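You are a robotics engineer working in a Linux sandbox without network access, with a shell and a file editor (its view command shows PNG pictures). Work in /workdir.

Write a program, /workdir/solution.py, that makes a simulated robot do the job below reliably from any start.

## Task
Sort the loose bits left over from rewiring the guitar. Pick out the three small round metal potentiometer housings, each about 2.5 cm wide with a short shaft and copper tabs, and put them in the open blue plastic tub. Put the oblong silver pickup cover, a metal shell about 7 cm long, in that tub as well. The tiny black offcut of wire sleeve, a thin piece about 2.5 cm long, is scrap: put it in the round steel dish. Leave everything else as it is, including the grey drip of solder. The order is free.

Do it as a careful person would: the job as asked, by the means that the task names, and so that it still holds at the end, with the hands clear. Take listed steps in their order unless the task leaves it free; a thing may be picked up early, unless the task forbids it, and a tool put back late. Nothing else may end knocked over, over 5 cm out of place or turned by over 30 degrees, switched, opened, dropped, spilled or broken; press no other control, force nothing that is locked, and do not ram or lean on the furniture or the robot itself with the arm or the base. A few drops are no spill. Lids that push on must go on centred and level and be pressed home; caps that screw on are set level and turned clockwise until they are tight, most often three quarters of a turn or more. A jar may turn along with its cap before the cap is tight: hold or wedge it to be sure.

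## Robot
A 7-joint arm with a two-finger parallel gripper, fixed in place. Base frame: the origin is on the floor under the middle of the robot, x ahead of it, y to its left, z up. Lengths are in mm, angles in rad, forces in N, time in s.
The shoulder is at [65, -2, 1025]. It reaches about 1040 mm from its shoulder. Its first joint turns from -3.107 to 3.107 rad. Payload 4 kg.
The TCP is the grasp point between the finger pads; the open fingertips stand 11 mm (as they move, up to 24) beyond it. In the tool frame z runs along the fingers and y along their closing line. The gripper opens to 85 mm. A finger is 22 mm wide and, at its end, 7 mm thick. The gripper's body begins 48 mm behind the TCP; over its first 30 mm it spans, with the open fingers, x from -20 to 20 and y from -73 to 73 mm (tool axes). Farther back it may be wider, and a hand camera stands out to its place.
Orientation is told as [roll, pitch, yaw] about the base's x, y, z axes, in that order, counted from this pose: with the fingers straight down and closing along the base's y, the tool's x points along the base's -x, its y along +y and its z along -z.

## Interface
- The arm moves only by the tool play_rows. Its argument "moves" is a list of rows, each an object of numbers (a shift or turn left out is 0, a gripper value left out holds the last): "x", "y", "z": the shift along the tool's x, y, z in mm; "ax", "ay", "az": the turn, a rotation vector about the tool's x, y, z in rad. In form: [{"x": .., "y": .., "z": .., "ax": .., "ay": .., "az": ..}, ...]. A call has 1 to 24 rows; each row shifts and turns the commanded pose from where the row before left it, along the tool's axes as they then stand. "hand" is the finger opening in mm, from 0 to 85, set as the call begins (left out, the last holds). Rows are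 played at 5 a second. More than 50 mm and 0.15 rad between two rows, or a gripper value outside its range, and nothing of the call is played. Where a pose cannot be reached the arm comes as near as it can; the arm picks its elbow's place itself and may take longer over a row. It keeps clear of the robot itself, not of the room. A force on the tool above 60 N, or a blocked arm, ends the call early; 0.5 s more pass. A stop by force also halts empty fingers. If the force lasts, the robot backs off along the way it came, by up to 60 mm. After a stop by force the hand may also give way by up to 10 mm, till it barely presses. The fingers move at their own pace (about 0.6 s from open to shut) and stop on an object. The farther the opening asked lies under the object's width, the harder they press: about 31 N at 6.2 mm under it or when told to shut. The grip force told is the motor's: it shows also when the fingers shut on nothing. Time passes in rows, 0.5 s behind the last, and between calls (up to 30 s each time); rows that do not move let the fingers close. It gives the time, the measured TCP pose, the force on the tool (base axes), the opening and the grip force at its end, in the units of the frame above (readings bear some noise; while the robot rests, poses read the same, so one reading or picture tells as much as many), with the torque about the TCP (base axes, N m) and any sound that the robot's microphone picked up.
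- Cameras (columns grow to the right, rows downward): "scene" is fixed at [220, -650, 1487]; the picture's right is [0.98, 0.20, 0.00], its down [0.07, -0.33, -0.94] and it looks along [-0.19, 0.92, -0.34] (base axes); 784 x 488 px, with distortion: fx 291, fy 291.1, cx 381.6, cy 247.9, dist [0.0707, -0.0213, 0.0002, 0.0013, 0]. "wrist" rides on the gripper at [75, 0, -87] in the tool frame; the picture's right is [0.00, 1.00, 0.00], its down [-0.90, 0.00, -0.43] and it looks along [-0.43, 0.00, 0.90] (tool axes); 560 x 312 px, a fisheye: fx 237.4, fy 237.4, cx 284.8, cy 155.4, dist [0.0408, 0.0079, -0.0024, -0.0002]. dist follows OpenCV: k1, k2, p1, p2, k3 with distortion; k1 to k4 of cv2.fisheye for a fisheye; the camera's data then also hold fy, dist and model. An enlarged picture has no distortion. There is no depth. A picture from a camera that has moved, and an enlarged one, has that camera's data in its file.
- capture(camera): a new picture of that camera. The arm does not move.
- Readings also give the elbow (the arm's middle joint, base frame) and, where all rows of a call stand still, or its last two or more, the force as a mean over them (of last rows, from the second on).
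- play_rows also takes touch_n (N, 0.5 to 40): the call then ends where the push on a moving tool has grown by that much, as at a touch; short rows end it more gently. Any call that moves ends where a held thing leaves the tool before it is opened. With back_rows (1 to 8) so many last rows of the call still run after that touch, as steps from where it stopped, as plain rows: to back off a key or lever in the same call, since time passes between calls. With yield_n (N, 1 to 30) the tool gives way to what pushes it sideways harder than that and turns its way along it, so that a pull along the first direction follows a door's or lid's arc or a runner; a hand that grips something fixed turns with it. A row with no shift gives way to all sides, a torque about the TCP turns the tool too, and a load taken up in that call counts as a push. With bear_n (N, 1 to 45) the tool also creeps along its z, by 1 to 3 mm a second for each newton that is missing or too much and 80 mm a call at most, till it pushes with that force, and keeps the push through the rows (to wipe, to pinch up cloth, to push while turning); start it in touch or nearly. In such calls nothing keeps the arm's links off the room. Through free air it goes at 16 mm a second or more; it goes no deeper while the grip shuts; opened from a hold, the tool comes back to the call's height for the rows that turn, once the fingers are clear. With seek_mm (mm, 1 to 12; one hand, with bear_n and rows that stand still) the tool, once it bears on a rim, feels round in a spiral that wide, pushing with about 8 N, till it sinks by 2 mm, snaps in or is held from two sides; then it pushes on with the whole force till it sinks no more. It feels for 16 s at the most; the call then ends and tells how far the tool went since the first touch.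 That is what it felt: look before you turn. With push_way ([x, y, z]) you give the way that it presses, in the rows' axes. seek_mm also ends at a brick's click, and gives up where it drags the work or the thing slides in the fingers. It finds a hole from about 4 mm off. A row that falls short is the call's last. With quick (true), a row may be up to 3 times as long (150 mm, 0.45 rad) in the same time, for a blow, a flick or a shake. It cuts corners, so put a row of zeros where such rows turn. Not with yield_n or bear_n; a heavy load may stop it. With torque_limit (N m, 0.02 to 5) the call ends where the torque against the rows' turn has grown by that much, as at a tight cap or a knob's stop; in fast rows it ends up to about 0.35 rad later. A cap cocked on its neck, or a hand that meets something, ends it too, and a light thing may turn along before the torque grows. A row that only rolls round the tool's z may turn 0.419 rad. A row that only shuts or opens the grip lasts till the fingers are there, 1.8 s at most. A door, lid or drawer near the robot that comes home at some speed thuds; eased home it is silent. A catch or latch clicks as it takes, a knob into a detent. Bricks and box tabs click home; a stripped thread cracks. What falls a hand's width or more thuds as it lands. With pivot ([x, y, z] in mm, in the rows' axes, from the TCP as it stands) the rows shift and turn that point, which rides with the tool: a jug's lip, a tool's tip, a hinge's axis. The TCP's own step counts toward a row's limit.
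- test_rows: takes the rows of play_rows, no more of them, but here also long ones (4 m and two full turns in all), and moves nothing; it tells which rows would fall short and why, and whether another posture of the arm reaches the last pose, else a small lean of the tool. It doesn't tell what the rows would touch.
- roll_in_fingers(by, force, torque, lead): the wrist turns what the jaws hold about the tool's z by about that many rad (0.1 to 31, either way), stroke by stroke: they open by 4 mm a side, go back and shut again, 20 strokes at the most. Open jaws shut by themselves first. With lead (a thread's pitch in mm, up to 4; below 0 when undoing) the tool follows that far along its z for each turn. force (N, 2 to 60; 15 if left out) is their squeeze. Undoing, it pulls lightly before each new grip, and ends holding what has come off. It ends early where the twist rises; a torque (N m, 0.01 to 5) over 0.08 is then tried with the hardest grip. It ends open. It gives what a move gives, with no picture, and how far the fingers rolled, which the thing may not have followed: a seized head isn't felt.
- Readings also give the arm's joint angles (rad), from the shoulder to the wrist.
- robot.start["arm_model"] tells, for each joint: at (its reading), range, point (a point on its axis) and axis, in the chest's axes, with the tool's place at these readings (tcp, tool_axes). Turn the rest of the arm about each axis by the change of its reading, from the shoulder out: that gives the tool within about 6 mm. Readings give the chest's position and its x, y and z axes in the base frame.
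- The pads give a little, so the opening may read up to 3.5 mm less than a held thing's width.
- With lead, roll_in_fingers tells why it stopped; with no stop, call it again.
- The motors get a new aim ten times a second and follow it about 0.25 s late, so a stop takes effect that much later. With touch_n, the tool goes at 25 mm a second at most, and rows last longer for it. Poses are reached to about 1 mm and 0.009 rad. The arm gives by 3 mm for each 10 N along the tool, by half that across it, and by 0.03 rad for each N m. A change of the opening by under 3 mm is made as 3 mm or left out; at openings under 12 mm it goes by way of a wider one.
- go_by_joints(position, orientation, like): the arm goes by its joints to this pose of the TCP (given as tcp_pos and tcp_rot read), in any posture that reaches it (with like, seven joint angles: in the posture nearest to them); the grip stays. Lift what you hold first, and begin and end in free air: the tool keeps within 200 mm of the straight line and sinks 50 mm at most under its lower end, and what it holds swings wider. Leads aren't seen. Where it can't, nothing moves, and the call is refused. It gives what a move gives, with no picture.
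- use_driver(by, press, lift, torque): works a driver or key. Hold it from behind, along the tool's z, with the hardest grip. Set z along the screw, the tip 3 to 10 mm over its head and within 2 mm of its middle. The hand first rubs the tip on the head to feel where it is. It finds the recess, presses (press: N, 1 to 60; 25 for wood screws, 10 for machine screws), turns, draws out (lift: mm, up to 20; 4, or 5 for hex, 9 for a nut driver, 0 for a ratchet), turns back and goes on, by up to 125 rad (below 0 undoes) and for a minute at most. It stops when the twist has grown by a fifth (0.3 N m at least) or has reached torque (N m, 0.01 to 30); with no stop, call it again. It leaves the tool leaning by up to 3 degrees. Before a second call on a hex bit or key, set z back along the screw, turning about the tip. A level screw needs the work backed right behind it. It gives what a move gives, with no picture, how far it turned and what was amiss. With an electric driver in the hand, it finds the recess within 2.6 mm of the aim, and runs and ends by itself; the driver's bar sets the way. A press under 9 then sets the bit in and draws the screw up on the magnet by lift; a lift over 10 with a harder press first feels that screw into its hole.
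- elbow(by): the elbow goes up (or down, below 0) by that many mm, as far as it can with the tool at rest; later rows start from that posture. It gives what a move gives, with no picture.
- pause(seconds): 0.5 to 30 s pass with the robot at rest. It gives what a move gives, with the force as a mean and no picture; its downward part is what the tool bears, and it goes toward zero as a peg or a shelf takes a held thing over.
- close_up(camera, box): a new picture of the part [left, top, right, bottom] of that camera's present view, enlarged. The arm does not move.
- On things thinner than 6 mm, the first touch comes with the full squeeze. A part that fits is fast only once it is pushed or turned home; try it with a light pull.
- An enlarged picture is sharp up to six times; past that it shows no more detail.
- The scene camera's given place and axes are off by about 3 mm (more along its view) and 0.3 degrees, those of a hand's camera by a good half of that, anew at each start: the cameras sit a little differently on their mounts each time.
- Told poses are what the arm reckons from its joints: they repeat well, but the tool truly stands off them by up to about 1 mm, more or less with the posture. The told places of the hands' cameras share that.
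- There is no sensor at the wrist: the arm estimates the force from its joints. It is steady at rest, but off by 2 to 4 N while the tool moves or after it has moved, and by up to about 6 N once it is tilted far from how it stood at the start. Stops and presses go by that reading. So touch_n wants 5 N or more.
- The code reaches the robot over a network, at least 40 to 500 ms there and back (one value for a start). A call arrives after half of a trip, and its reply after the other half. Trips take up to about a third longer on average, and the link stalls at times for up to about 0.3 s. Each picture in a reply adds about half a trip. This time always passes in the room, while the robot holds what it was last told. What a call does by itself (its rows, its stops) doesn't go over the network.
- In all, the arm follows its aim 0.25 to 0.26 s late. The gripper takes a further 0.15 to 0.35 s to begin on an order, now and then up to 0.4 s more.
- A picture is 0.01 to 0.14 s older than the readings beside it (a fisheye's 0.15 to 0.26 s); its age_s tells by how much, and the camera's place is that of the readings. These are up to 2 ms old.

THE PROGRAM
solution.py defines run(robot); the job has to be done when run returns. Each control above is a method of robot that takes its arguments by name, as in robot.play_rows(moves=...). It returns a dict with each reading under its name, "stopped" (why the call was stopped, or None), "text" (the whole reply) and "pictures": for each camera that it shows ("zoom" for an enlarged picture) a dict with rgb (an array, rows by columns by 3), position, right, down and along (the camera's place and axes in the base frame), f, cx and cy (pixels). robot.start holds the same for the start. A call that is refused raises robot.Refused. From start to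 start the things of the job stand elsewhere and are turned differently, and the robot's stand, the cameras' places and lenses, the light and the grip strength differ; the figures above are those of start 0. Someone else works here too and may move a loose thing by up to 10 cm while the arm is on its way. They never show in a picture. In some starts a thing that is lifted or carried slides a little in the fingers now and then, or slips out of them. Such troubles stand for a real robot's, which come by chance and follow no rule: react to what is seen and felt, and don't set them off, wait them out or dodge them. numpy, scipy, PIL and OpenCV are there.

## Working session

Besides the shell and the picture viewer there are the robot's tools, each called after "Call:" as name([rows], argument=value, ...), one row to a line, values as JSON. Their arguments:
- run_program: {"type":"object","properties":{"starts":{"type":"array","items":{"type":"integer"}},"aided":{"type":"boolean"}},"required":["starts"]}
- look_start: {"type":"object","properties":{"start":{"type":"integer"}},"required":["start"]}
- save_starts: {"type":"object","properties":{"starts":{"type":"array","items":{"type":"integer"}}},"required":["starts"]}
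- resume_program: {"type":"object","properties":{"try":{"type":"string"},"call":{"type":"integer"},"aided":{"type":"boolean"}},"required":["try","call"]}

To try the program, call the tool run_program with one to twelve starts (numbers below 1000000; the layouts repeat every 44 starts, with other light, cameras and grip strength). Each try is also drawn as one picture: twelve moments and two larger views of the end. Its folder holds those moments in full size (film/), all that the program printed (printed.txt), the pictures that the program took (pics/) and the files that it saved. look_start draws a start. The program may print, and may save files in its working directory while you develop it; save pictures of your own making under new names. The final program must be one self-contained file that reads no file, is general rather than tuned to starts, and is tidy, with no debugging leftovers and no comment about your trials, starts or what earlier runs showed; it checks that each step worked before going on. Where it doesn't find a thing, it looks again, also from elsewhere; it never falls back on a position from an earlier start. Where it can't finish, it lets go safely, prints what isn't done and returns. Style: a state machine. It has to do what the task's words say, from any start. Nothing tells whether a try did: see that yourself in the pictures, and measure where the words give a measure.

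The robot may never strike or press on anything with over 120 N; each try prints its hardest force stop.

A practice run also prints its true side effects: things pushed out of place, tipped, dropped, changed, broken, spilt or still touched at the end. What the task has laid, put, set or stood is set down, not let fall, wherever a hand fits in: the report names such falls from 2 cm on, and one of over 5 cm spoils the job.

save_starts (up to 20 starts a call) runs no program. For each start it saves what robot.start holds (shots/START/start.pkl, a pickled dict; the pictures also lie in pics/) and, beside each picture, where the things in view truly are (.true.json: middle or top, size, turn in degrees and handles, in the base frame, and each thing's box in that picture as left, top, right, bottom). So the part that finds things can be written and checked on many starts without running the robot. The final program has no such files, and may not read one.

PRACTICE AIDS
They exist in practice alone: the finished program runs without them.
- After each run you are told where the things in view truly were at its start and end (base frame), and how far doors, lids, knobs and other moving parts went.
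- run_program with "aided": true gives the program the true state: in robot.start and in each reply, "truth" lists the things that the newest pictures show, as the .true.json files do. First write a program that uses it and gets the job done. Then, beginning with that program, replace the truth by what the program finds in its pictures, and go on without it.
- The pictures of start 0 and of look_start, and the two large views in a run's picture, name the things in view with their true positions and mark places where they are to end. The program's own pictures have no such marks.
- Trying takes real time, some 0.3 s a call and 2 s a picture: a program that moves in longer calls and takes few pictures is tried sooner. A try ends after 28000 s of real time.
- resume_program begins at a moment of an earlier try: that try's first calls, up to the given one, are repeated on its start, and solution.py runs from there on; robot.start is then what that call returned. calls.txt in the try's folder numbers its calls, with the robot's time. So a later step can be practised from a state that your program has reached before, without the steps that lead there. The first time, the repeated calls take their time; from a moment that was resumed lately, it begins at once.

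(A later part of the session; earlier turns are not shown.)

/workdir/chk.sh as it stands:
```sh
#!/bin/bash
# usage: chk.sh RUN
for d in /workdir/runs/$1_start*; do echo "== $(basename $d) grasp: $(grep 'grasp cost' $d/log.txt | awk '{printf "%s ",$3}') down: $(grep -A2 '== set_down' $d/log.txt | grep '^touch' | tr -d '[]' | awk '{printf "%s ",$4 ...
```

Call:
run_program(starts=[46,12,2,23,24,0,1,3])

```text
start 46: the program ran to its end; ended at 403 s after 207 calls; force stops 0; side effects: none; picture: runs/012_start46/film.png
truly, at the start (base frame, mm): spare pot middle [662.0, 240.0, 770.0], turned 87.0 degrees; parts tub middle [330.0, 620.0, 782.0], turned -90.0 degrees; spare pot middle [468.0, 299.0, 770.0], turned 68.0 degrees; spare pot middle [687.0, 130.0, 770.0], turned -116.0 degrees; pickup cover middle [729.0, 241.0, 767.0], turned 7.0 degrees; steel parts dish middle [350.0, 350.0, 781.0], turned 180.0 degrees; dry tip sponge middle [464.0, 111.0, 811.0], turned 169.0 degrees; soldering iron switch middle [442.0, -3.0, 846.0], slid to 0.0 (shut 0.0, open 8.0); soldering iron middle [447.0, 22.0, 835.0], turned -11.0 degrees; soldering iron plug middle [360.0, 120.0, 783.0], turned -10.0 degrees; extension socket middle [368.0, 165.0, 783.0], turned -10.0 degrees; soldering stand middle [449.0, 36.0, 804.0], turned 169.0 degrees; soldering iron cord middle [497.0, 48.0, 767.0]; marker pen cap middle [284.0, 19.0, 767.0], turned -172.0 degrees; marker pen middle [290.0, -27.0, 766.0], turned -172.0 degrees; wiring jig middle [640.0, -160.0, 777.0], turned 180.0 degrees
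truly, at the end (base frame, mm): spare pot middle [307.0, 655.0, 774.0], turned 81.0 degrees; parts tub middle [330.0, 620.0, 782.0], turned -90.0 degrees; spare pot middle [329.0, 628.0, 774.0], turned -1.0 degrees; spare pot middle [353.0, 657.0, 774.0], turned -83.0 degrees; pickup cover middle [332.0, 592.0, 771.0], turned 0.0 degrees; sleeve offcut middle [353.0, 357.0, 776.0], turned 60.0 degrees; steel parts dish middle [350.0, 350.0, 781.0], turned 180.0 degrees; soldering iron middle [447.0, 22.0, 835.0], turned -11.0 degrees; dry tip sponge middle [464.0, 111.0, 811.0], turned 169.0 degrees; soldering stand middle [449.0, 36.0, 804.0], turned 169.0 degrees; soldering iron plug middle [360.0, 120.0, 783.0], turned -10.0 degrees; extension socket middle [368.0, 165.0, 783.0], turned -10.0 degrees; soldering iron cord middle [497.0, 48.0, 767.0]; marker pen cap middle [284.0, 19.0, 767.0], turned -172.0 degrees; marker pen middle [290.0, -27.0, 766.0], turned -172.0 degrees; wiring jig middle [640.0, -160.0, 777.0], turned 180.0 degrees
truly, parts that move: soldering iron switch slides from 0 (shut) to 8 (open) mm: 0 at the start, 0 to 0 on the way, 0 at the end; drill chuck turns from 0 (shut) to 360 (open) degrees: 0 at the start, 0 to 0 on the way, 0 at the end; drill clutch ring turns from 0 (shut) to 180 (open) degrees: 0 at the start, 0 to 0 on the way, 0 at the end; drill trigger slides from 0 (shut) to 7 (open) mm: -0 at the start, -0 to -0 on the way, -0 at the end; drill direction switch slides from -4 (shut) to 4 (open) mm: -4 at the start, -4 to -4 on the way, -4 at the end; drill battery release latch turns from 0 (shut) to 12 (open) degrees: -0 at the start, -0 to -0 on the way, -0 at the end; tuner power key slides from 0 (shut) to 2 (open) mm: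 -0 at the start, -0 to -0 on the way, -0 at the end; sixth string tuning peg turns from 0 (shut) to 360 (open) degrees: 0 at the start, 0 to 0 on the way, 0 at the end
Done: the pots and the cover are in the tub, the offcut is in the dish.

start 12: the program ran to its end; ended at 359 s after 218 calls; force stops 0; side effects: none; picture: runs/012_start12/film.png
truly, at the start (base frame, mm): spare pot middle [506.0, 298.0, 770.0], turned 76.0 degrees; parts tub middle [330.0, 570.0, 782.0], turned -90.0 degrees; spare pot middle [500.0, 254.0, 770.0], turned -40.0 degrees; spare pot middle [685.0, 243.0, 770.0], turned -35.0 degrees; pickup cover middle [619.0, 284.0, 767.0], turned -41.0 degrees; steel parts dish middle [350.0, 300.0, 781.0], turned 180.0 degrees; soldering iron middle [447.0, -28.0, 835.0], turned -11.0 degrees; dry tip sponge middle [464.0, 61.0, 811.0], turned 169.0 degrees; soldering stand middle [449.0, -14.0, 804.0], turned 169.0 degrees; soldering iron cord middle [497.0, -2.0, 767.0]; soldering iron plug middle [360.0, 70.0, 783.0], turned -10.0 degrees; extension socket middle [368.0, 115.0, 783.0], turned -10.0 degrees; marker pen cap middle [284.0, -31.0, 767.0], turned -172.0 degrees; marker pen middle [290.0, -77.0, 766.0], turned -172.0 degrees; wiring jig middle [640.0, -210.0, 777.0], turned 180.0 degrees
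truly, at the end (base frame, mm): spare pot middle [351.0, 540.0, 774.0], turned 36.0 degrees; parts tub middle [330.0, 570.0, 782.0], turned -90.0 degrees; spare pot middle [331.0, 565.0, 774.0], turned -14.0 degrees; spare pot middle [308.0, 538.0, 774.0], turned -71.0 degrees; pickup cover middle [331.0, 600.0, 771.0], turned 2.0 degrees; sleeve offcut middle [341.0, 326.0, 776.0], turned 105.0 degrees; steel parts dish middle [350.0, 300.0, 781.0], turned 180.0 degrees; dry tip sponge middle [464.0, 61.0, 811.0], turned 169.0 degrees; soldering iron middle [447.0, -28.0, 835.0], turned -11.0 degrees; extension socket middle [368.0, 115.0, 783.0], turned -10.0 degrees; soldering iron plug middle [360.0, 70.0, 783.0], turned -10.0 degrees; soldering stand middle [449.0, -14.0, 804.0], turned 169.0 degrees; soldering iron cord middle [497.0, -2.0, 767.0]; marker pen cap middle [284.0, -31.0, 767.0], turned -172.0 degrees; marker pen middle [290.0, -77.0, 766.0], turned -172.0 degrees; drill chuck middle [768.0, 367.0, 958.0], turned to 0.0 degrees (shut 0.0, open 360.0)
truly, parts that move: drill chuck turns from 0 (shut) to 360 (open) degrees: 0 at the start, 0 to 0 on the way, 0 at the end; drill clutch ring turns from 0 (shut) to 180 (open) degrees: 0 at the start, 0 to 0 on the way, 0 at the end; drill trigger slides from 0 (shut) to 7 (open) mm: -0 at the start, -0 to -0 on the way, -0 at the end; drill battery release latch turns from 0 (shut) to 12 (open) degrees: -0 at the start, -0 to -0 on the way, -0 at the end; drill direction switch slides from -4 (shut) to 4 (open) mm: -4 at the start, -4 to -4 on the way, -4 at the end; sixth string tuning peg turns from 0 (shut) to 360 (open) degrees: 0 at the start, 0 to 0 on the way, 0 at the end; fifth string tuning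 peg turns from 0 (shut) to 360 (open) degrees: 0 at the start, 0 to 0 on the way, 0 at the end; fourth string tuning peg turns from 0 (shut) to 360 (open) degrees: 0 at the start, 0 to 0 on the way, 0 at the end
Done: the pots and the cover are in the tub, the offcut is in the dish.

start 2: the program ran to its end; ended at 379 s after 241 calls; force stops 0; side effects: none; picture: runs/012_start2/film.png
truly, at the start (base frame, mm): spare pot middle [662.0, 240.0, 770.0], turned 87.0 degrees; parts tub middle [330.0, 620.0, 782.0], turned -90.0 degrees; spare pot middle [468.0, 299.0, 770.0], turned 68.0 degrees; spare pot middle [687.0, 130.0, 770.0], turned -116.0 degrees; pickup cover middle [729.0, 241.0, 767.0], turned 7.0 degrees; steel parts dish middle [350.0, 350.0, 781.0], turned 180.0 degrees; dry tip sponge middle [464.0, 111.0, 811.0], turned 169.0 degrees; soldering iron switch middle [442.0, -3.0, 846.0], slid to 0.0 (shut 0.0, open 8.0); soldering iron middle [447.0, 22.0, 835.0], turned -11.0 degrees; extension socket middle [368.0, 165.0, 783.0], turned -10.0 degrees; soldering iron plug middle [360.0, 120.0, 783.0], turned -10.0 degrees; soldering stand middle [449.0, 36.0, 804.0], turned 169.0 degrees; soldering iron cord middle [497.0, 48.0, 767.0]; marker pen cap middle [284.0, 19.0, 767.0], turned -172.0 degrees; marker pen middle [290.0, -27.0, 766.0], turned -172.0 degrees; angled jack plug middle [443.0, 476.0, 766.0], turned 85.0 degrees
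truly, at the end (base frame, mm): spare pot middle [307.0, 654.0, 774.0], turned 88.0 degrees; parts tub middle [330.0, 620.0, 782.0], turned -90.0 degrees; spare pot middle [330.0, 625.0, 774.0], turned 16.0 degrees; spare pot middle [353.0, 654.0, 774.0], turned -87.0 degrees; pickup cover middle [330.0, 592.0, 771.0], turned 0.0 degrees; sleeve offcut middle [353.0, 357.0, 776.0], turned 60.0 degrees; steel parts dish middle [350.0, 350.0, 781.0], turned 180.0 degrees; soldering iron middle [447.0, 22.0, 835.0], turned -11.0 degrees; dry tip sponge middle [464.0, 111.0, 811.0], turned 169.0 degrees; soldering stand middle [449.0, 36.0, 804.0], turned 169.0 degrees; soldering iron plug middle [360.0, 120.0, 783.0], turned -10.0 degrees; extension socket middle [368.0, 165.0, 783.0], turned -10.0 degrees; soldering iron cord middle [497.0, 48.0, 767.0]; marker pen cap middle [284.0, 19.0, 767.0], turned -172.0 degrees; marker pen middle [290.0, -27.0, 766.0], turned -172.0 degrees; wiring jig middle [640.0, -160.0, 777.0], turned 180.0 degrees
truly, parts that move: soldering iron switch slides from 0 (shut) to 8 (open) mm: 0 at the start, 0 to 0 on the way, 0 at the end; drill chuck turns from 0 (shut) to 360 (open) degrees: 0 at the start, 0 to 0 on the way, 0 at the end; drill clutch ring turns from 0 (shut) to 180 (open) degrees: 0 at the start, 0 to 0 on the way, 0 at the end; drill trigger slides from 0 (shut) to 7 (open) mm: -0 at the start, -0 to -0 on the way, -0 at the end; drill battery release latch turns from 0 (shut) to 12 (open) degrees: -0 at the start, -0 to -0 on the way, -0 at the end; drill direction switch slides from -4 (shut) to 4 (open) mm: -4 at the start, -4 to -4 on the way, -4 at the end; sixth string tuning peg turns from 0 (shut) to 360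 (open) degrees: 0 at the start, 0 to 0 on the way, 0 at the end; fifth string tuning peg turns from 0 (shut) to 360 (open) degrees: 0 at the start, 0 to 0 on the way, 0 at the end
Done: the pots and the cover are in the tub, the offcut is in the dish.

start 23: the program ran to its end; ended at 515 s after 309 calls; force stops 0; side effects: none; picture: runs/012_start23/film.png
truly, at the start (base frame, mm): spare pot middle [549.0, 271.0, 770.0], turned -97.0 degrees; parts tub middle [380.0, 520.0, 782.0], turned -90.0 degrees; spare pot middle [702.0, 167.0, 770.0], turned 109.0 degrees; spare pot middle [701.0, 260.0, 770.0], turned 166.0 degrees; pickup cover middle [787.0, 160.0, 767.0], turned -74.0 degrees; steel parts dish middle [400.0, 250.0, 781.0], turned 180.0 degrees; soldering iron middle [496.0, -78.0, 835.0], turned -11.0 degrees; dry tip sponge middle [514.0, 11.0, 811.0], turned 169.0 degrees; soldering iron plug middle [410.0, 20.0, 783.0], turned -10.0 degrees; extension socket middle [418.0, 65.0, 783.0], turned -10.0 degrees; soldering stand middle [499.0, -64.0, 804.0], turned 169.0 degrees; marker pen cap middle [334.0, -81.0, 767.0], turned -172.0 degrees; soldering iron cord middle [547.0, -52.0, 767.0]; marker pen middle [340.0, -127.0, 766.0], turned -172.0 degrees
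truly, at the end (base frame, mm): spare pot middle [353.0, 529.0, 774.0], turned 97.0 degrees; parts tub middle [380.0, 520.0, 782.0], turned -90.0 degrees; spare pot middle [394.0, 485.0, 774.0], turned -131.0 degrees; spare pot middle [361.0, 487.0, 774.0], turned -91.0 degrees; pickup cover middle [382.0, 536.0, 771.0], turned -58.0 degrees; sleeve offcut middle [396.0, 258.0, 776.0], turned 105.0 degrees; steel parts dish middle [400.0, 250.0, 781.0], turned 180.0 degrees; dry tip sponge middle [514.0, 11.0, 811.0], turned 169.0 degrees; extension socket middle [418.0, 65.0, 783.0], turned -10.0 degrees; soldering iron plug middle [410.0, 20.0, 783.0], turned -10.0 degrees; soldering iron middle [496.0, -78.0, 835.0], turned -11.0 degrees; soldering stand middle [499.0, -64.0, 804.0], turned 169.0 degrees; soldering iron cord middle [547.0, -52.0, 767.0]; marker pen cap middle [334.0, -81.0, 767.0], turned -172.0 degrees; marker pen middle [340.0, -127.0, 766.0], turned -172.0 degrees; angled jack plug middle [493.0, 376.0, 766.0], turned 85.0 degrees
truly, parts that move: drill chuck turns from 0 (shut) to 360 (open) degrees: 0 at the start, 0 to 0 on the way, 0 at the end; soldering iron switch slides from 0 (shut) to 8 (open) mm: 0 at the start, 0 to 0 on the way, 0 at the end; drill clutch ring turns from 0 (shut) to 180 (open) degrees: 0 at the start, 0 to 0 on the way, 0 at the end; drill trigger slides from 0 (shut) to 7 (open) mm: -0 at the start, -0 to -0 on the way, -0 at the end; drill battery release latch turns from 0 (shut) to 12 (open) degrees: -0 at the start, -0 to -0 on the way, -0 at the end; tuner power key slides from 0 (shut) to 2 (open) mm: -0 at the start, -0 to -0 on the way, -0 at the end; sixth string tuning peg turns from 0 (shut) to 360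 (open) degrees: 0 at the start, 0 to 0 on the way, 0 at the end; fifth string tuning peg turns from 0 (shut) to 360 (open) degrees: 0 at the start, 0 to 0 on the way, 0 at the end
Done: the pots and the cover are in the tub, the offcut is in the dish.

start 24: the program ran to its end; ended at 364 s after 230 calls; force stops 0; side effects: none; picture: runs/012_start24/film.png
truly, at the start (base frame, mm): spare pot middle [706.0, 142.0, 770.0], turned -97.0 degrees; parts tub middle [380.0, 520.0, 782.0], turned -90.0 degrees; spare pot middle [630.0, 196.0, 770.0], turned -19.0 degrees; spare pot middle [668.0, 252.0, 770.0], turned -53.0 degrees; pickup cover middle [808.0, 233.0, 767.0], turned -102.0 degrees; sleeve offcut middle [701.0, 57.0, 762.0], turned -11.0 degrees; steel parts dish middle [400.0, 250.0, 781.0], turned 180.0 degrees; soldering iron middle [496.0, -78.0, 835.0], turned -11.0 degrees; soldering stand middle [499.0, -64.0, 804.0], turned 169.0 degrees; dry tip sponge middle [514.0, 11.0, 811.0], turned 169.0 degrees; marker pen middle [340.0, -127.0, 766.0], turned -172.0 degrees; marker pen cap middle [334.0, -81.0, 767.0], turned -172.0 degrees; soldering iron plug middle [410.0, 20.0, 783.0], turned -10.0 degrees; soldering iron cord middle [547.0, -52.0, 767.0]; extension socket middle [418.0, 65.0, 783.0], turned -10.0 degrees; wiring jig middle [690.0, -260.0, 777.0], turned 180.0 degrees
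truly, at the end (base frame, mm): spare pot middle [361.0, 488.0, 774.0], turned -89.0 degrees; parts tub middle [380.0, 520.0, 782.0], turned -90.0 degrees; spare pot middle [398.0, 487.0, 774.0], turned -91.0 degrees; spare pot middle [376.0, 516.0, 774.0], turned 0.0 degrees; pickup cover middle [383.0, 553.0, 771.0], turned -3.0 degrees; sleeve offcut middle [406.0, 250.0, 776.0], turned -15.0 degrees; steel parts dish middle [400.0, 250.0, 781.0], turned 180.0 degrees; dry tip sponge middle [514.0, 11.0, 811.0], turned 169.0 degrees; extension socket middle [418.0, 65.0, 783.0], turned -10.0 degrees; soldering iron plug middle [410.0, 20.0, 783.0], turned -10.0 degrees; soldering iron middle [496.0, -78.0, 835.0], turned -11.0 degrees; soldering stand middle [499.0, -64.0, 804.0], turned 169.0 degrees; soldering iron cord middle [547.0, -52.0, 767.0]; marker pen cap middle [334.0, -81.0, 767.0], turned -172.0 degrees; angled jack plug middle [493.0, 376.0, 766.0], turned 85.0 degrees; drill chuck middle [818.0, 316.0, 958.0], turned to 0.0 degrees (shut 0.0, open 360.0)
truly, parts that move: drill chuck turns from 0 (shut) to 360 (open) degrees: 0 at the start, 0 to 0 on the way, 0 at the end; soldering iron switch slides from 0 (shut) to 8 (open) mm: 0 at the start, 0 to 0 on the way, 0 at the end; drill clutch ring turns from 0 (shut) to 180 (open) degrees: 0 at the start, 0 to 0 on the way, 0 at the end; drill trigger slides from 0 (shut) to 7 (open) mm: -0 at the start, -0 to -0 on the way, -0 at the end; drill battery release latch turns from 0 (shut) to 12 (open) degrees: -0 at the start, -0 to -0 on the way, -0 at the end; sixth string tuning peg turns from 0 (shut) to 360 (open) degrees: 0 at the start, 0 to 0 on the way, 0 at the end; fifth string tuning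 peg turns from 0 (shut) to 360 (open) degrees: 0 at the start, 0 to 0 on the way, 0 at the end; fourth string tuning peg turns from 0 (shut) to 360 (open) degrees: 0 at the start, 0 to 0 on the way, 0 at the end
Done: the pots and the cover are in the tub, the offcut is in the dish.

start 0: the program ran to its end; ended at 415 s after 241 calls; force stops 0; side effects: none; picture: runs/012_start0/film.png
truly, at the start (base frame, mm): spare pot middle [731.0, 254.0, 770.0], turned -8.0 degrees; parts tub middle [380.0, 520.0, 782.0], turned -90.0 degrees; spare pot middle [687.0, 198.0, 770.0], turned 111.0 degrees; spare pot middle [647.0, 270.0, 770.0], turned -25.0 degrees; pickup cover middle [790.0, 205.0, 767.0], turned 52.0 degrees; steel parts dish middle [400.0, 250.0, 781.0], turned 180.0 degrees; fourth string tuning peg middle [336.0, 671.0, 810.0], turned to 0.0 degrees (shut 0.0, open 360.0); fifth string tuning peg middle [376.0, 671.0, 808.0], turned to 0.0 degrees (shut 0.0, open 360.0); angled jack plug middle [493.0, 376.0, 766.0], turned 85.0 degrees; sixth string tuning peg middle [416.0, 672.0, 807.0], turned to 0.0 degrees (shut 0.0, open 360.0); small pick bag middle [553.0, 478.0, 769.0], turned 175.0 degrees; third string tuning peg middle [332.0, 772.0, 810.0], turned to -0.0 degrees (shut 0.0, open 360.0)
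truly, at the end (base frame, mm): spare pot middle [395.0, 554.0, 774.0], turned -87.0 degrees; parts tub middle [380.0, 520.0, 782.0], turned -90.0 degrees; spare pot middle [357.0, 552.0, 774.0], turned -91.0 degrees; spare pot middle [384.0, 528.0, 774.0], turned -3.0 degrees; pickup cover middle [379.0, 491.0, 771.0], turned 0.0 degrees; sleeve offcut middle [395.0, 244.0, 776.0], turned 60.0 degrees; steel parts dish middle [400.0, 250.0, 781.0], turned 180.0 degrees; dry tip sponge middle [514.0, 12.0, 811.0], turned 169.0 degrees; extension socket middle [409.0, 67.0, 783.0], turned -7.0 degrees; soldering iron plug middle [403.0, 22.0, 783.0], turned -7.0 degrees; soldering iron middle [497.0, -78.0, 835.0], turned -11.0 degrees; soldering stand middle [499.0, -64.0, 804.0], turned 169.0 degrees; soldering iron cord middle [547.0, -52.0, 767.0]; marker pen cap middle [334.0, -81.0, 767.0], turned -172.0 degrees; marker pen middle [340.0, -127.0, 766.0], turned -172.0 degrees; angled jack plug middle [493.0, 376.0, 766.0], turned 85.0 degrees
truly, parts that move: fourth string tuning peg turns from 0 (shut) to 360 (open) degrees: 0 at the start, 0 to 0 on the way, 0 at the end; fifth string tuning peg turns from 0 (shut) to 360 (open) degrees: 0 at the start, 0 to 0 on the way, 0 at the end; sixth string tuning peg turns from 0 (shut) to 360 (open) degrees: 0 at the start, 0 to 0 on the way, 0 at the end; third string tuning peg turns from 0 (shut) to 360 (open) degrees: -0 at the start, -0 to -0 on the way, -0 at the end; drill chuck turns from 0 (shut) to 360 (open) degrees: 0 at the start, 0 to 0 on the way, 0 at the end; soldering iron switch slides from 0 (shut) to 8 (open) mm: 0 at the start, 0 to 0 on the way, 0 at the end; drill clutch ring turns from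 0 (shut) to 180 (open) degrees: 0 at the start, 0 to 0 on the way, 0 at the end; drill trigger slides from 0 (shut) to 7 (open) mm: -0 at the start, -0 to -0 on the way, -0 at the end
Done: the pots and the cover are in the tub, the offcut is in the dish.

start 1: the program ran to its end; ended at 383 s after 227 calls; force stops 0; side effects: none; picture: runs/012_start1/film.png
truly, at the start (base frame, mm): spare pot middle [656.0, 257.0, 770.0], turned -85.0 degrees; parts tub middle [330.0, 520.0, 782.0], turned -90.0 degrees; spare pot middle [520.0, 216.0, 770.0], turned -7.0 degrees; spare pot middle [664.0, 131.0, 770.0], turned 87.0 degrees; pickup cover middle [597.0, 216.0, 767.0], turned 51.0 degrees; sleeve offcut middle [645.0, 34.0, 762.0], turned -12.0 degrees; steel parts dish middle [350.0, 250.0, 781.0], turned 180.0 degrees; extension socket middle [368.0, 65.0, 783.0], turned -10.0 degrees; angled jack plug middle [443.0, 376.0, 766.0], turned 85.0 degrees; dry tip sponge middle [464.0, 11.0, 811.0], turned 169.0 degrees; soldering iron plug middle [360.0, 20.0, 783.0], turned -10.0 degrees; drill chuck middle [768.0, 317.0, 958.0], turned to 0.0 degrees (shut 0.0, open 360.0); drill clutch ring middle [768.0, 349.0, 958.0], turned to 0.0 degrees (shut 0.0, open 180.0); extension lead middle [195.0, 255.0, 1494.0]; soldering iron switch middle [442.0, -103.0, 846.0], slid to 0.0 (shut 0.0, open 8.0); small pick bag middle [503.0, 478.0, 769.0], turned 175.0 degrees
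truly, at the end (base frame, mm): spare pot middle [351.0, 485.0, 774.0], turned 90.0 degrees; parts tub middle [330.0, 520.0, 782.0], turned -90.0 degrees; spare pot middle [330.0, 520.0, 774.0], turned 1.0 degrees; spare pot middle [308.0, 488.0, 774.0], turned 88.0 degrees; pickup cover middle [333.0, 550.0, 771.0], turned 0.0 degrees; sleeve offcut middle [357.0, 251.0, 776.0], turned -1.0 degrees; steel parts dish middle [350.0, 250.0, 781.0], turned 180.0 degrees; dry tip sponge middle [464.0, 11.0, 811.0], turned 169.0 degrees; extension socket middle [368.0, 65.0, 783.0], turned -10.0 degrees; soldering iron switch middle [442.0, -103.0, 846.0], slid to 0.0 (shut 0.0, open 8.0); soldering iron plug middle [360.0, 20.0, 783.0], turned -10.0 degrees; soldering iron middle [446.0, -78.0, 835.0], turned -11.0 degrees; soldering stand middle [449.0, -64.0, 804.0], turned 169.0 degrees; soldering iron cord middle [497.0, -52.0, 767.0]; marker pen cap middle [284.0, -81.0, 767.0], turned -172.0 degrees; angled jack plug middle [443.0, 376.0, 766.0], turned 85.0 degrees
truly, parts that move: drill chuck turns from 0 (shut) to 360 (open) degrees: 0 at the start, 0 to 0 on the way, 0 at the end; drill clutch ring turns from 0 (shut) to 180 (open) degrees: 0 at the start, 0 to 0 on the way, 0 at the end; soldering iron switch slides from 0 (shut) to 8 (open) mm: 0 at the start, 0 to 0 on the way, 0 at the end; drill trigger slides from 0 (shut) to 7 (open) mm: -0 at the start, -0 to -0 on the way, -0 at the end; drill battery release latch turns from 0 (shut) to 12 (open) degrees: -0 at the start, -0 to -0 on the way, -0 at the end; tuner power key slides from 0 (shut) to 2 (open) mm: -0 at the start, -0 to -0 on the way, -0 at the end; sixth string tuning peg turns from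 0 (shut) to 360 (open) degrees: 0 at the start, 0 to 0 on the way, 0 at the end; fifth string tuning peg turns from 0 (shut) to 360 (open) degrees: 0 at the start, 0 to 0 on the way, 0 at the end
Done: the pots and the cover are in the tub, the offcut is in the dish.

start 3: the program ran to its end; ended at 470 s after 253 calls; force stops 0; side effects: none; picture: runs/012_start3/film.png
truly, at the start (base frame, mm): spare pot middle [530.0, 360.0, 770.0], turned 180.0 degrees; parts tub middle [330.0, 620.0, 782.0], turned -90.0 degrees; spare pot middle [545.0, 295.0, 770.0], turned 39.0 degrees; spare pot middle [699.0, 250.0, 770.0], turned -24.0 degrees; pickup cover middle [779.0, 255.0, 767.0], turned -101.0 degrees; steel parts dish middle [350.0, 350.0, 781.0], turned 180.0 degrees; angled jack plug middle [443.0, 476.0, 766.0], turned 85.0 degrees; extension socket middle [367.0, 165.0, 783.0], turned -8.0 degrees; soldering iron plug middle [360.0, 120.0, 783.0], turned -8.0 degrees; fourth string tuning peg middle [287.0, 771.0, 810.0], turned to 0.0 degrees (shut 0.0, open 360.0); extension lead middle [190.0, 352.0, 1494.0]; small pick bag middle [503.0, 578.0, 769.0], turned 175.0 degrees
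truly, at the end (base frame, mm): spare pot middle [354.0, 654.0, 774.0], turned -88.0 degrees; parts tub middle [330.0, 620.0, 782.0], turned -90.0 degrees; spare pot middle [337.0, 580.0, 774.0], turned 80.0 degrees; spare pot middle [314.0, 586.0, 774.0], turned -78.0 degrees; pickup cover middle [330.0, 631.0, 771.0], turned -61.0 degrees; sleeve offcut middle [352.0, 362.0, 776.0], turned 89.0 degrees; steel parts dish middle [350.0, 350.0, 781.0], turned 180.0 degrees; soldering iron middle [447.0, 22.0, 835.0], turned -11.0 degrees; dry tip sponge middle [464.0, 111.0, 811.0], turned 169.0 degrees; soldering stand middle [449.0, 36.0, 804.0], turned 169.0 degrees; soldering iron plug middle [351.0, 121.0, 783.0], turned -7.0 degrees; extension socket middle [357.0, 166.0, 783.0], turned -7.0 degrees; soldering iron cord middle [497.0, 48.0, 767.0]; marker pen cap middle [284.0, 19.0, 767.0], turned -172.0 degrees; marker pen middle [290.0, -27.0, 766.0], turned -172.0 degrees; wiring jig middle [640.0, -160.0, 777.0], turned 180.0 degrees
truly, parts that move: fourth string tuning peg turns from 0 (shut) to 360 (open) degrees: 0 at the start, 0 to 0 on the way, 0 at the end; drill chuck turns from 0 (shut) to 360 (open) degrees: 0 at the start, 0 to 0 on the way, 0 at the end; soldering iron switch slides from 0 (shut) to 8 (open) mm: 0 at the start, 0 to 0 on the way, 0 at the end; drill clutch ring turns from 0 (shut) to 180 (open) degrees: 0 at the start, 0 to 0 on the way, 0 at the end; drill trigger slides from 0 (shut) to 7 (open) mm: -0 at the start, -0 to -0 on the way, -0 at the end; drill battery release latch turns from 0 (shut) to 12 (open) degrees: -0 at the start, -0 to -0 on the way, -0 at the end; drill direction switch slides from -4 (shut) to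 4 (open) mm: -4 at the start, -4 to -4 on the way, -4 at the end; sixth string tuning peg turns from 0 (shut) to 360 (open) degrees: 0 at the start, 0 to 0 on the way, 0 at the end
Done: the pots and the cover are in the tub, the offcut is in the dish.
```

```bash
cd /workdir && ./chk.sh 012
```

```text
== 012_start0 grasp: 4.2 12.2 5.0 0.5 0.5 7.7  down: -0.49 -1.22 -0.73 0.07 -0.31 
FAILED PICK
contents [([-30.0, 1.0], 1888), ([4.0, -3.0], 525), ([32.0, 27.0], 514), ([34.0, -11.0], 497)] [1, 3, 1]
== 012_start1 grasp: 0.3 0.3 2.8 0.3 2.1  down: 0.25 -0.82 -0.06 -0.41 -0.55 
contents [([-35.0, -25.0], 531), ([-33.0, 18.0], 530), ([23.0, -2.0], 2404)] [1, 3, 1]
== 012_start12 grasp: 0.5 2.0 2.3 1.3 8.5  down: 8.13 1.82 -0.45 0.15 -0.94 
contents [([-34.0, -23.0], 514), ([-34.0, 25.0], 519), ([-8.0, -0.0], 502), ([30.0, -1.0], 1805)] [1, 3, 1]
== 012_start2 grasp: 0.5 0.3 0.3 0.3 0.3 0.3 0.3  down: -0.47 -1.16 -0.48 -0.22 0.75 
STOP stopped in row 11: the held thing left the tool; the command [461.   427.7  852.5   -3.03   0.25   0.03] [ 21.75 -28.53   1.13   0.01   0.03   0.  ] [0.4, 0.8, -0.2]
SLIP [461.  427.7 852.5  -3.    0.2   0. ]
STOP stopped in row 5: the held thing left the tool; the commande [657.5  240.9  830.2   -3.25   0.12  -0.01] [-0.48  0.11  0.27  0.    0.    0.  ] [0.5, 1.3, -0.9] [-0.0
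SLIP [657.5 240.9 830.2  -3.2   0.1  -0. ]
contents [([-23.0, 1.0], 2383), ([34.0, 21.0], 499), ([33.0, -19.0], 502)] [1, 3, 1]
== 012_start23 grasp: 7.1 3.2 0.5 0.3 0.3 60.8 77.2 51.8  down: -0.99 -1.4 -1.63 11.69 -0.62 
== search 366.7 56
FAILED LOOK
FAILED PICK
FAILED LOOK twice
== search 467.2 73
contents [([5.0, 1.0], 2858), ([-34.0, 23.0], 545)] [1, 3, 1]
== 012_start24 grasp: 7.3 0.3 0.3 1.2 0.3  down: -0.72 -0.59 -0.23 -1.07 -0.57 
contents [([-25.0, 5.0], 1550), ([32.0, -2.0], 1789)] [1, 3, 1]
== 012_start3 grasp: 2.2 8.7 10.2 16.8 0.5 2.3 0.3 2.4  down: 0.23 -0.5 7.81 11.72 0.35 
FAILED PICK
FAILED PICK
FAILED PICK
contents [([-39.0, 4.0], 1097), ([15.0, -6.0], 2394)] [1, 3, 1]
== 012_start46 grasp: 0.5 0.3 0.3 0.3 0.3  down: -0.6 -0.76 -0.68 0.17 -0.05 
contents [([-22.0, -2.0], 2412), ([34.0, 19.0], 491), ([36.0, -19.0], 486)] [1, 3, 1]
```

```bash
cd /workdir && grep -vE '^elbow|^path|^==|^track' runs/012_start23/log.txt | cut -c1-190 | sed 's/stopped in row.*//' | tail -n +3; echo; grep -vE '^elbow|^path|^==|^track' runs/012_start3/log.txt | cut -c1-190 | sed 's/stopped in row.*//' | tail -n +3 | head -62
```

```text
seen pickup [([787.4, 156.1], [0.0, 0.0, 0.1, 0.2, 0.3], 0)]
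seen potent [([701.6, 257.3], [0.0, 0.0, 0.0, 0.1], 0), ([702.4, 164.9], [0.0, 0.0, 0.2, 0.2], 0), ([550.4, 270.2], [0.1, 0.1, 0.2, 0.3], -1)]
seen sleeve [([524.0, 222.9], [0.5, 0.5], -1)]
seen pickup [([787.6, 157.3], [0.1, 0.2], 4)]
grasp cost 7.1 924
grasp [787.6 157.3] [785.94 156.82 778.    -2.87   0.48   0.14] 0.5 79
near [([787.4, 156.3], 0.05)]
touch [0.39 0.43 1.1  0.   0.   0.  ] [-1.5, 0.3, 1.6] 
shut 66.0 43.4 [0.4, 0.6, 0.3] [-0.1 -0.4  6.  -0.   0.  -0. ]
set-down cost 32.2
spot [381.78 532.73 793.29  -2.62   0.34   0.41] 66.0
touch [-0.38 -0.23 -0.99 -0.   -0.   -0.01] [-1.0, -0.7, 0.9] 
contents [([16.0, -2.0], 1815)] [1, 0, 0]
seen potent [([703.6, 258.8], [0.1, 0.2], 3), ([703.5, 164.9], [0.2], 0)]
grasp cost 3.2 858
grasp [703.6 258.8] [702.18 252.58 787.22  -1.8    0.14   0.61] 0.625 36.5
near [([703.7, 257.3], 0.03)]
touch [ 0.18  0.1  -0.32  0.   -0.   -0.01] [-2.1, -1.4, 1.2] 
shut 24.0 43.0 [-1.1, -0.9, 1.0] [-0.   0.1  1.6 -0.   0.   0. ]
set-down cost 16.4
spot [364.53 488.18 798.     0.    -0.38  -0.  ] 24.0
touch [ 0.27  0.42 -1.4   0.    0.   -0.  ] [0.2, 1.3, 0.8] 
contents [([-33.0, 23.0], 544), ([17.0, -2.0], 1848)] [1, 1, 0]
seen potent [([703.7, 164.7], [0.2, 1.0], 2)]
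grasp cost 0.5 154
grasp [703.7 164.7] [702.09 164.15 786.01  -2.8    0.12   0.04] 0.125 36.5
near [([701.9, 163.8], 0.09)]
touch [ 0.38 -0.1   0.59  0.    0.   -0.  ] [-1.2, -0.2, 1.5] 
shut 24.0 42.7 [-0.4, 0.4, 0.4] [-0.   0.5  1.5 -0.  -0.   0. ]
set-down cost 38.0
spot [390.94 482.86 795.93  -0.8    0.22   0.04] 24.0
touch [-0.04 -0.16 -1.63  0.01 -0.    0.  ] [0.0, 0.6, 0.6] 
contents [([-3.0, 1.0], 2920)] [1, 2, 0]
seen potent [([550.9, 270.9], [0.0, 0.1], 1)]
grasp cost 0.3 154
grasp [550.9 270.9] [549.23 271.24 786.6   -3.33   0.12  -0.02] 0.125 36.5
near [([548.8, 268.9], 0.04)]
touch [ 0.05 -0.13 -0.9   0.   -0.    0.  ] [-0.6, -0.2, 1.5] 
shut 24.0 42.7 [0.1, 0.2, 0.3] [-0.1 -0.1  0.1 -0.  -0.  -0. ]
set-down cost 40.2
spot [355.08 530.29 792.21  -0.     0.     0.  ] 24.0
touch [ 0.22 -0.69 11.69  0.    0.    0.  ] [-0.8, 0.3, 1.8] 
contents [([-0.0, 4.0], 3439)] [1, 0, 0]
seen potent []
seen sleeve [([525.7, 224.3], [0.2, 0.2], 1)]
grasp cost 0.3 110
grasp [525.7 224.3] [525.86 223.86 787.02  -1.31  -0.03   0.12] 0.125 17
near [([526.3, 222.8], 0.18)]
touch [ 0.12 -0.11 -0.22  0.    0.   -0.  ] [-1.7, -0.3, 1.2] 
shut 4.4 39.6 [-0.8, 0.7, 0.7] [ 0.4  0.1 -0.   0.  -0.  -0. ]
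set-down cost 0.2
spot [398.22 256.19 801.02  -1.31  -0.03   0.12] 4.4
touch [-0.12  0.21 -0.62 -0.   -0.    0.  ] [-2.0, -0.7, 0.6] 
contents [([-3.0, 9.0], 82)] [1, 0, 1]
seen potent [([691.0, -274.8], [0.2], 0)]
seen potent [([690.3, -262.6], [0.1, 0.2], 21), ([722.7, -241.4], [1.0], 0)]
grasp cost 60.8 2640
grasp [ 722.7 -241.4] [ 728.01 -237.54  784.8    -2.52    0.      0.  ] 0.0 31.5
near []
FAILED LOOK
seen potent [([685.3, -267.5], [0.2, 0.3], 20), ([722.6, -242.2], [0.5], 0)]
grasp cost 77.2 2640
grasp [ 722.6 -242.2] [ 722.64 -242.15  782.42   -3.68    0.      0.  ] 0.0 49.5
near []
FAILED PICK
seen potent [([691.6, -264.6], [0.2, 0.3], 22), ([720.1, -239.9], [1.3], 0)]
grasp cost 51.8 2640
grasp [ 720.1 -239.9] [ 721.68 -237.01  784.8    -2.07    0.      0.  ] 0.0 31.5
near []
FAILED LOOK twice
seen potent []
contents [([5.0, 1.0], 2858), ([-34.0, 23.0], 545)] [1, 3, 1]
contents [([-3.0, 8.0], 82)] [1, 3, 1]

seen pickup [([780.0, 253.1], [0.1, 0.2, 0.3], 1)]
seen potent [([698.9, 247.9], [0.1, 0.1, 0.1, 0.5], -1), ([544.7, 293.3], [0.0, 0.1, 0.3], -2), ([530.7, 358.0], [0.0, 0.0], -3), ([641.2, -173.5], [0.0], 0)]
seen sleeve [([654.8, 326.8], [0.3, 0.4, 0.5], 0)]
seen pickup [([779.7, 252.9], [0.0, 0.1], -2)]
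grasp cost 2.2 264
grasp [779.7 252.9] [778.55 247.02 788.98  -1.76   0.09   0.49] 0.5 42
near [([779.1, 253.4], 0.03)]
FAILED PICK
seen pickup [([779.4, 253.2], [0.1, 0.2], 0)]
grasp cost 8.7 660
grasp [779.4 253.2] [777.8  253.52 781.37  -3.32   0.61  -0.11] 0.625 79
near [([777.6, 252.9], 0.04)]
FAILED PICK
seen pickup [([778.6, 252.8], [0.1, 0.1], -3)]
grasp cost 10.2 264
grasp [778.6 252.8] [777.49 246.92 788.98  -1.75   0.09   0.49] 0.5 42
near [([779.4, 253.4], 0.02)]
FAILED PICK
seen pickup [([779.5, 253.2], [0.1, 0.1], 0)]
grasp cost 16.8 660
grasp [779.5 253.2] [777.9  253.5  781.37  -3.33   0.61  -0.11] 0.625 79
near [([777.2, 252.6], 0.04)]
touch [ 0.32 -0.   -4.17  0.   -0.    0.  ] [-2.6, -3.4, 0.6] 
shut 66.1 22.2 [-1.7, -1.8, -3.2] [ 0.1  0.5 -0.1 -0.  -0.  -0. ]
set-down cost 36.7
spot [330.54 631.85 794.07  -2.62   0.23   0.34] 66.1
touch [-0.44 -0.05  0.23  0.    0.01  0.  ] [-1.2, -0.9, -1.3] 
contents [([14.0, -0.0], 1829)] [1, 0, 0]
seen potent [([700.0, 249.0], [0.1, 0.2], -3)]
grasp cost 0.5 154
grasp [700. 249.] [698.89 246.09 784.97  -1.95   0.09   0.23] 0.25 36.5
near [([699.9, 249.4], 0.1)]
touch [ 0.23 -0.5  -0.27 -0.    0.   -0.  ] [-0.9, -0.5, -0.5] 
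shut 24.1 22.3 [-1.0, -1.1, -0.4] [-0.2  0.2  0.9 -0.  -0.   0. ]
set-down cost 16.5
spot [314.02 585.58 792.8   -2.88   0.     0.  ] 24.1
touch [-0.22  1.02 -0.5  -0.    0.   -0.  ] [-1.3, -0.9, 0.7] 
contents [([-35.0, 19.0], 531), ([14.0, -1.0], 1835)] [1, 1, 0]
seen potent [([531.3, 358.1], [0.0, 0.0], -3), ([545.4, 293.9], [0.1, 0.2], -4)]
grasp cost 2.3 770
grasp [545.4 293.9] [545.25 292.42 782.03  -1.66   0.01   0.12] 0.125 49.5
near [([545.6, 295.3], 0.07)]
touch [-0.01  0.23  0.37  0.   -0.    0.  ] [-1.6, -0.7, 2.3] 
shut 23.4 21.9 [-2.0, -2.4, 0.5] [-0.5  0.3  3.5 -0.  -0.  -0. ]
set-down cost 46.9
spot [335.68 580.58 790.89  -1.05   0.     0.  ] 23.4
touch [ 0.82  0.32  7.81  0.01 -0.   -0.  ] [-1.8, -3.3, 0.9] 
contents [([-39.0, 4.0], 1090), ([14.0, -1.0], 1842)] [1, 2, 0]
seen potent [([530.7, 359.0], [0.0, 0.1], 1)]
grasp cost 0.3 154
grasp [530.7 359. ] [530.69 357.29 784.26  -1.59   0.     0.12] 0.125 36.5
near [([530.5, 360.5], 0.11)]
touch [ 0.66 -0.17 -0.26 -0.    0.    0.  ] [-2.6, -1.3, -0.7] 
shut 24.1 22.1 [-1.8, -0.8, -3.1] [-0.2  0.3  1.   0.   0.  -0. ]
set-down cost 43.4
spot [349.22 648.73 793.68   0.     0.12   0.18] 24.1
touch [-0.12 -0.23 11.72  0.    0.    0.  ] [-1.8, -2.2, -1.3] 
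contents [([-39.0, 4.0], 1093), ([15.0, -5.0], 2387)] [1, 3, 0]
seen sleeve [([655.1, 328.3], [0.3, 0.3], 4)]
grasp cost 2.4 352
grasp [655.1 328.3] [655.23 324.8  786.43  -1.52  -0.03   0.5 ] 0.5 17
near [([654.4, 328.3], 0.23)]
```

```bash
cd /workdir && head -4 runs/012_start3/log.txt; grep -n -A3 '== pick' runs/012_start3/log.txt | head -16 | cut -c1-150; sed -n '1,2p;52,66p' runs/012_start3/calls.txt | cut -c1-330; echo; grep -B9 -A6 'FAILED' runs/012_start0/log.txt | grep -v '^path\|^elbow' | cut -c1-170;  grep -E '^spot|^touch|^shut' runs/012_start12/log.txt | head -8 | cut -c1-100
```

```text
== prepare 0.0 0
== survey 14.2 0
elbow -115 3
elbow 29 8
22:== pick 80.2 21
23-FAILED PICK
24-== choose 92.4 21
25-== inspect 92.4 21
--
36:== pick 110.2 24
37-FAILED PICK
38-== choose 122.5 24
39-== inspect 122.5 24
--
50:== pick 142.3 27
51-FAILED PICK
52-== choose 154.3 27
53-== inspect 154.3 27
--
64:== pick 173.1 30
1 1.7 s play_rows
2 5.6 s play_rows
52 90.3 s play_rows
53 92.4 s play_rows
54 95.1 s play_rows
55 97.0 s play_rows
56 97.3 s close_up
57 99.4 s play_rows
58 99.7 s close_up
59 102.7 s play_rows
60 104.5 s elbow
61 106.7 s play_rows
62 108.1 s elbow
63 110.2 s play_rows
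64 110.5 s close_up
65 113.5 s play_rows
66 115.1 s play_rows

seen pickup [([789.0, 206.3], [0.0, 0.1], 1)]
== approach 68.5 20
grasp cost 4.2 594
grasp [789.  206.3] [784.84 200.87 777.06  -2.22   0.38   0.5 ] 0.625 42
near [([789.4, 206.5], 0.02)]
== pick 74.6 21
touch [ 0.37 -0.56  7.34 -0.    0.    0.  ] [0.0, -0.5, 1.8] stopped in row 6: the force on the tool changed by
FAILED PICK
== choose 84.7 21
== inspect 84.7 21
seen pickup [([789.0, 206.3], [0.0, 0.1], -4)]
== approach 90.7 23
touch [ 0.14 -0.06 -0.07  0.   -0.   -0.  ] [-1.5, 0.2, 0.5] stopped in row 10: the force on the too
shut 29.2 35.0 [-0.4, -0.2, -1.2] [-0.1  0.   1.9 -0.   0.   0. ]
spot [326.66 597.26 793.47  -3.14   0.25   0.18] 28.9
touch [-0.06  0.54  8.13  0.    0.    0.  ] [-0.8, 1.2, 1.6] stopped in row 7: the force on the tool
touch [-0.53 -0.43 -0.82  0.    0.    0.01] [-2.0, 1.3, 2.1] stopped in row 11: the force on the too
shut 24.2 34.2 [-1.1, 1.8, 0.6] [ 0.7  0.7  0.5  0.  -0.  -0. ]
spot [311.57 537.53 793.38  -3.14   0.25   0.  ] 22.6
touch [-0.47 -0.33  1.82 -0.    0.   -0.  ] [0.5, 0.9, 0.1] stopped in row 9: the force on the tool 
```

```bash
cd /workdir && for d in runs/011_* runs/012_*; do echo $(basename $d) $(grep '^tub' $d/log.txt | awk '{print $NF}') first: $(grep -m1 '^touch' $d/log.txt | tr -d '[]' | awk '{print $4}'); done; sed -n 46,53p runs/012_start3/calls.txt
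```

```text
011_start12 761.0 first: -0.67
011_start15 761.8 first: -2.04
011_start16 761.0 first: -1.51
011_start19 762.7 first: -2.84
011_start45 758.0 first: 1.86
011_start46 757.8 first: 2.23
011_start5 762.4000000000001 first: -2.62
011_start8 759.8 first: -0.16
012_start0 752.5 first: 7.34
012_start1 758.5 first: 1.56
012_start12 760.4000000000001 first: -0.07
012_start2 759.0 first: 0.73
012_start23 761.0 first: 1.1
012_start24 757.0999999999999 first: 2.64
012_start3 764.0999999999999 first: -4.17
012_start46 757.5999999999999 first: 2.43
46 78.5 s play_rows
47 80.2 s elbow
48 80.5 s close_up
49 83.5 s play_rows
50 85.0 s play_rows
51 88.5 s play_rows
52 90.3 s play_rows
53 92.4 s play_rows
```

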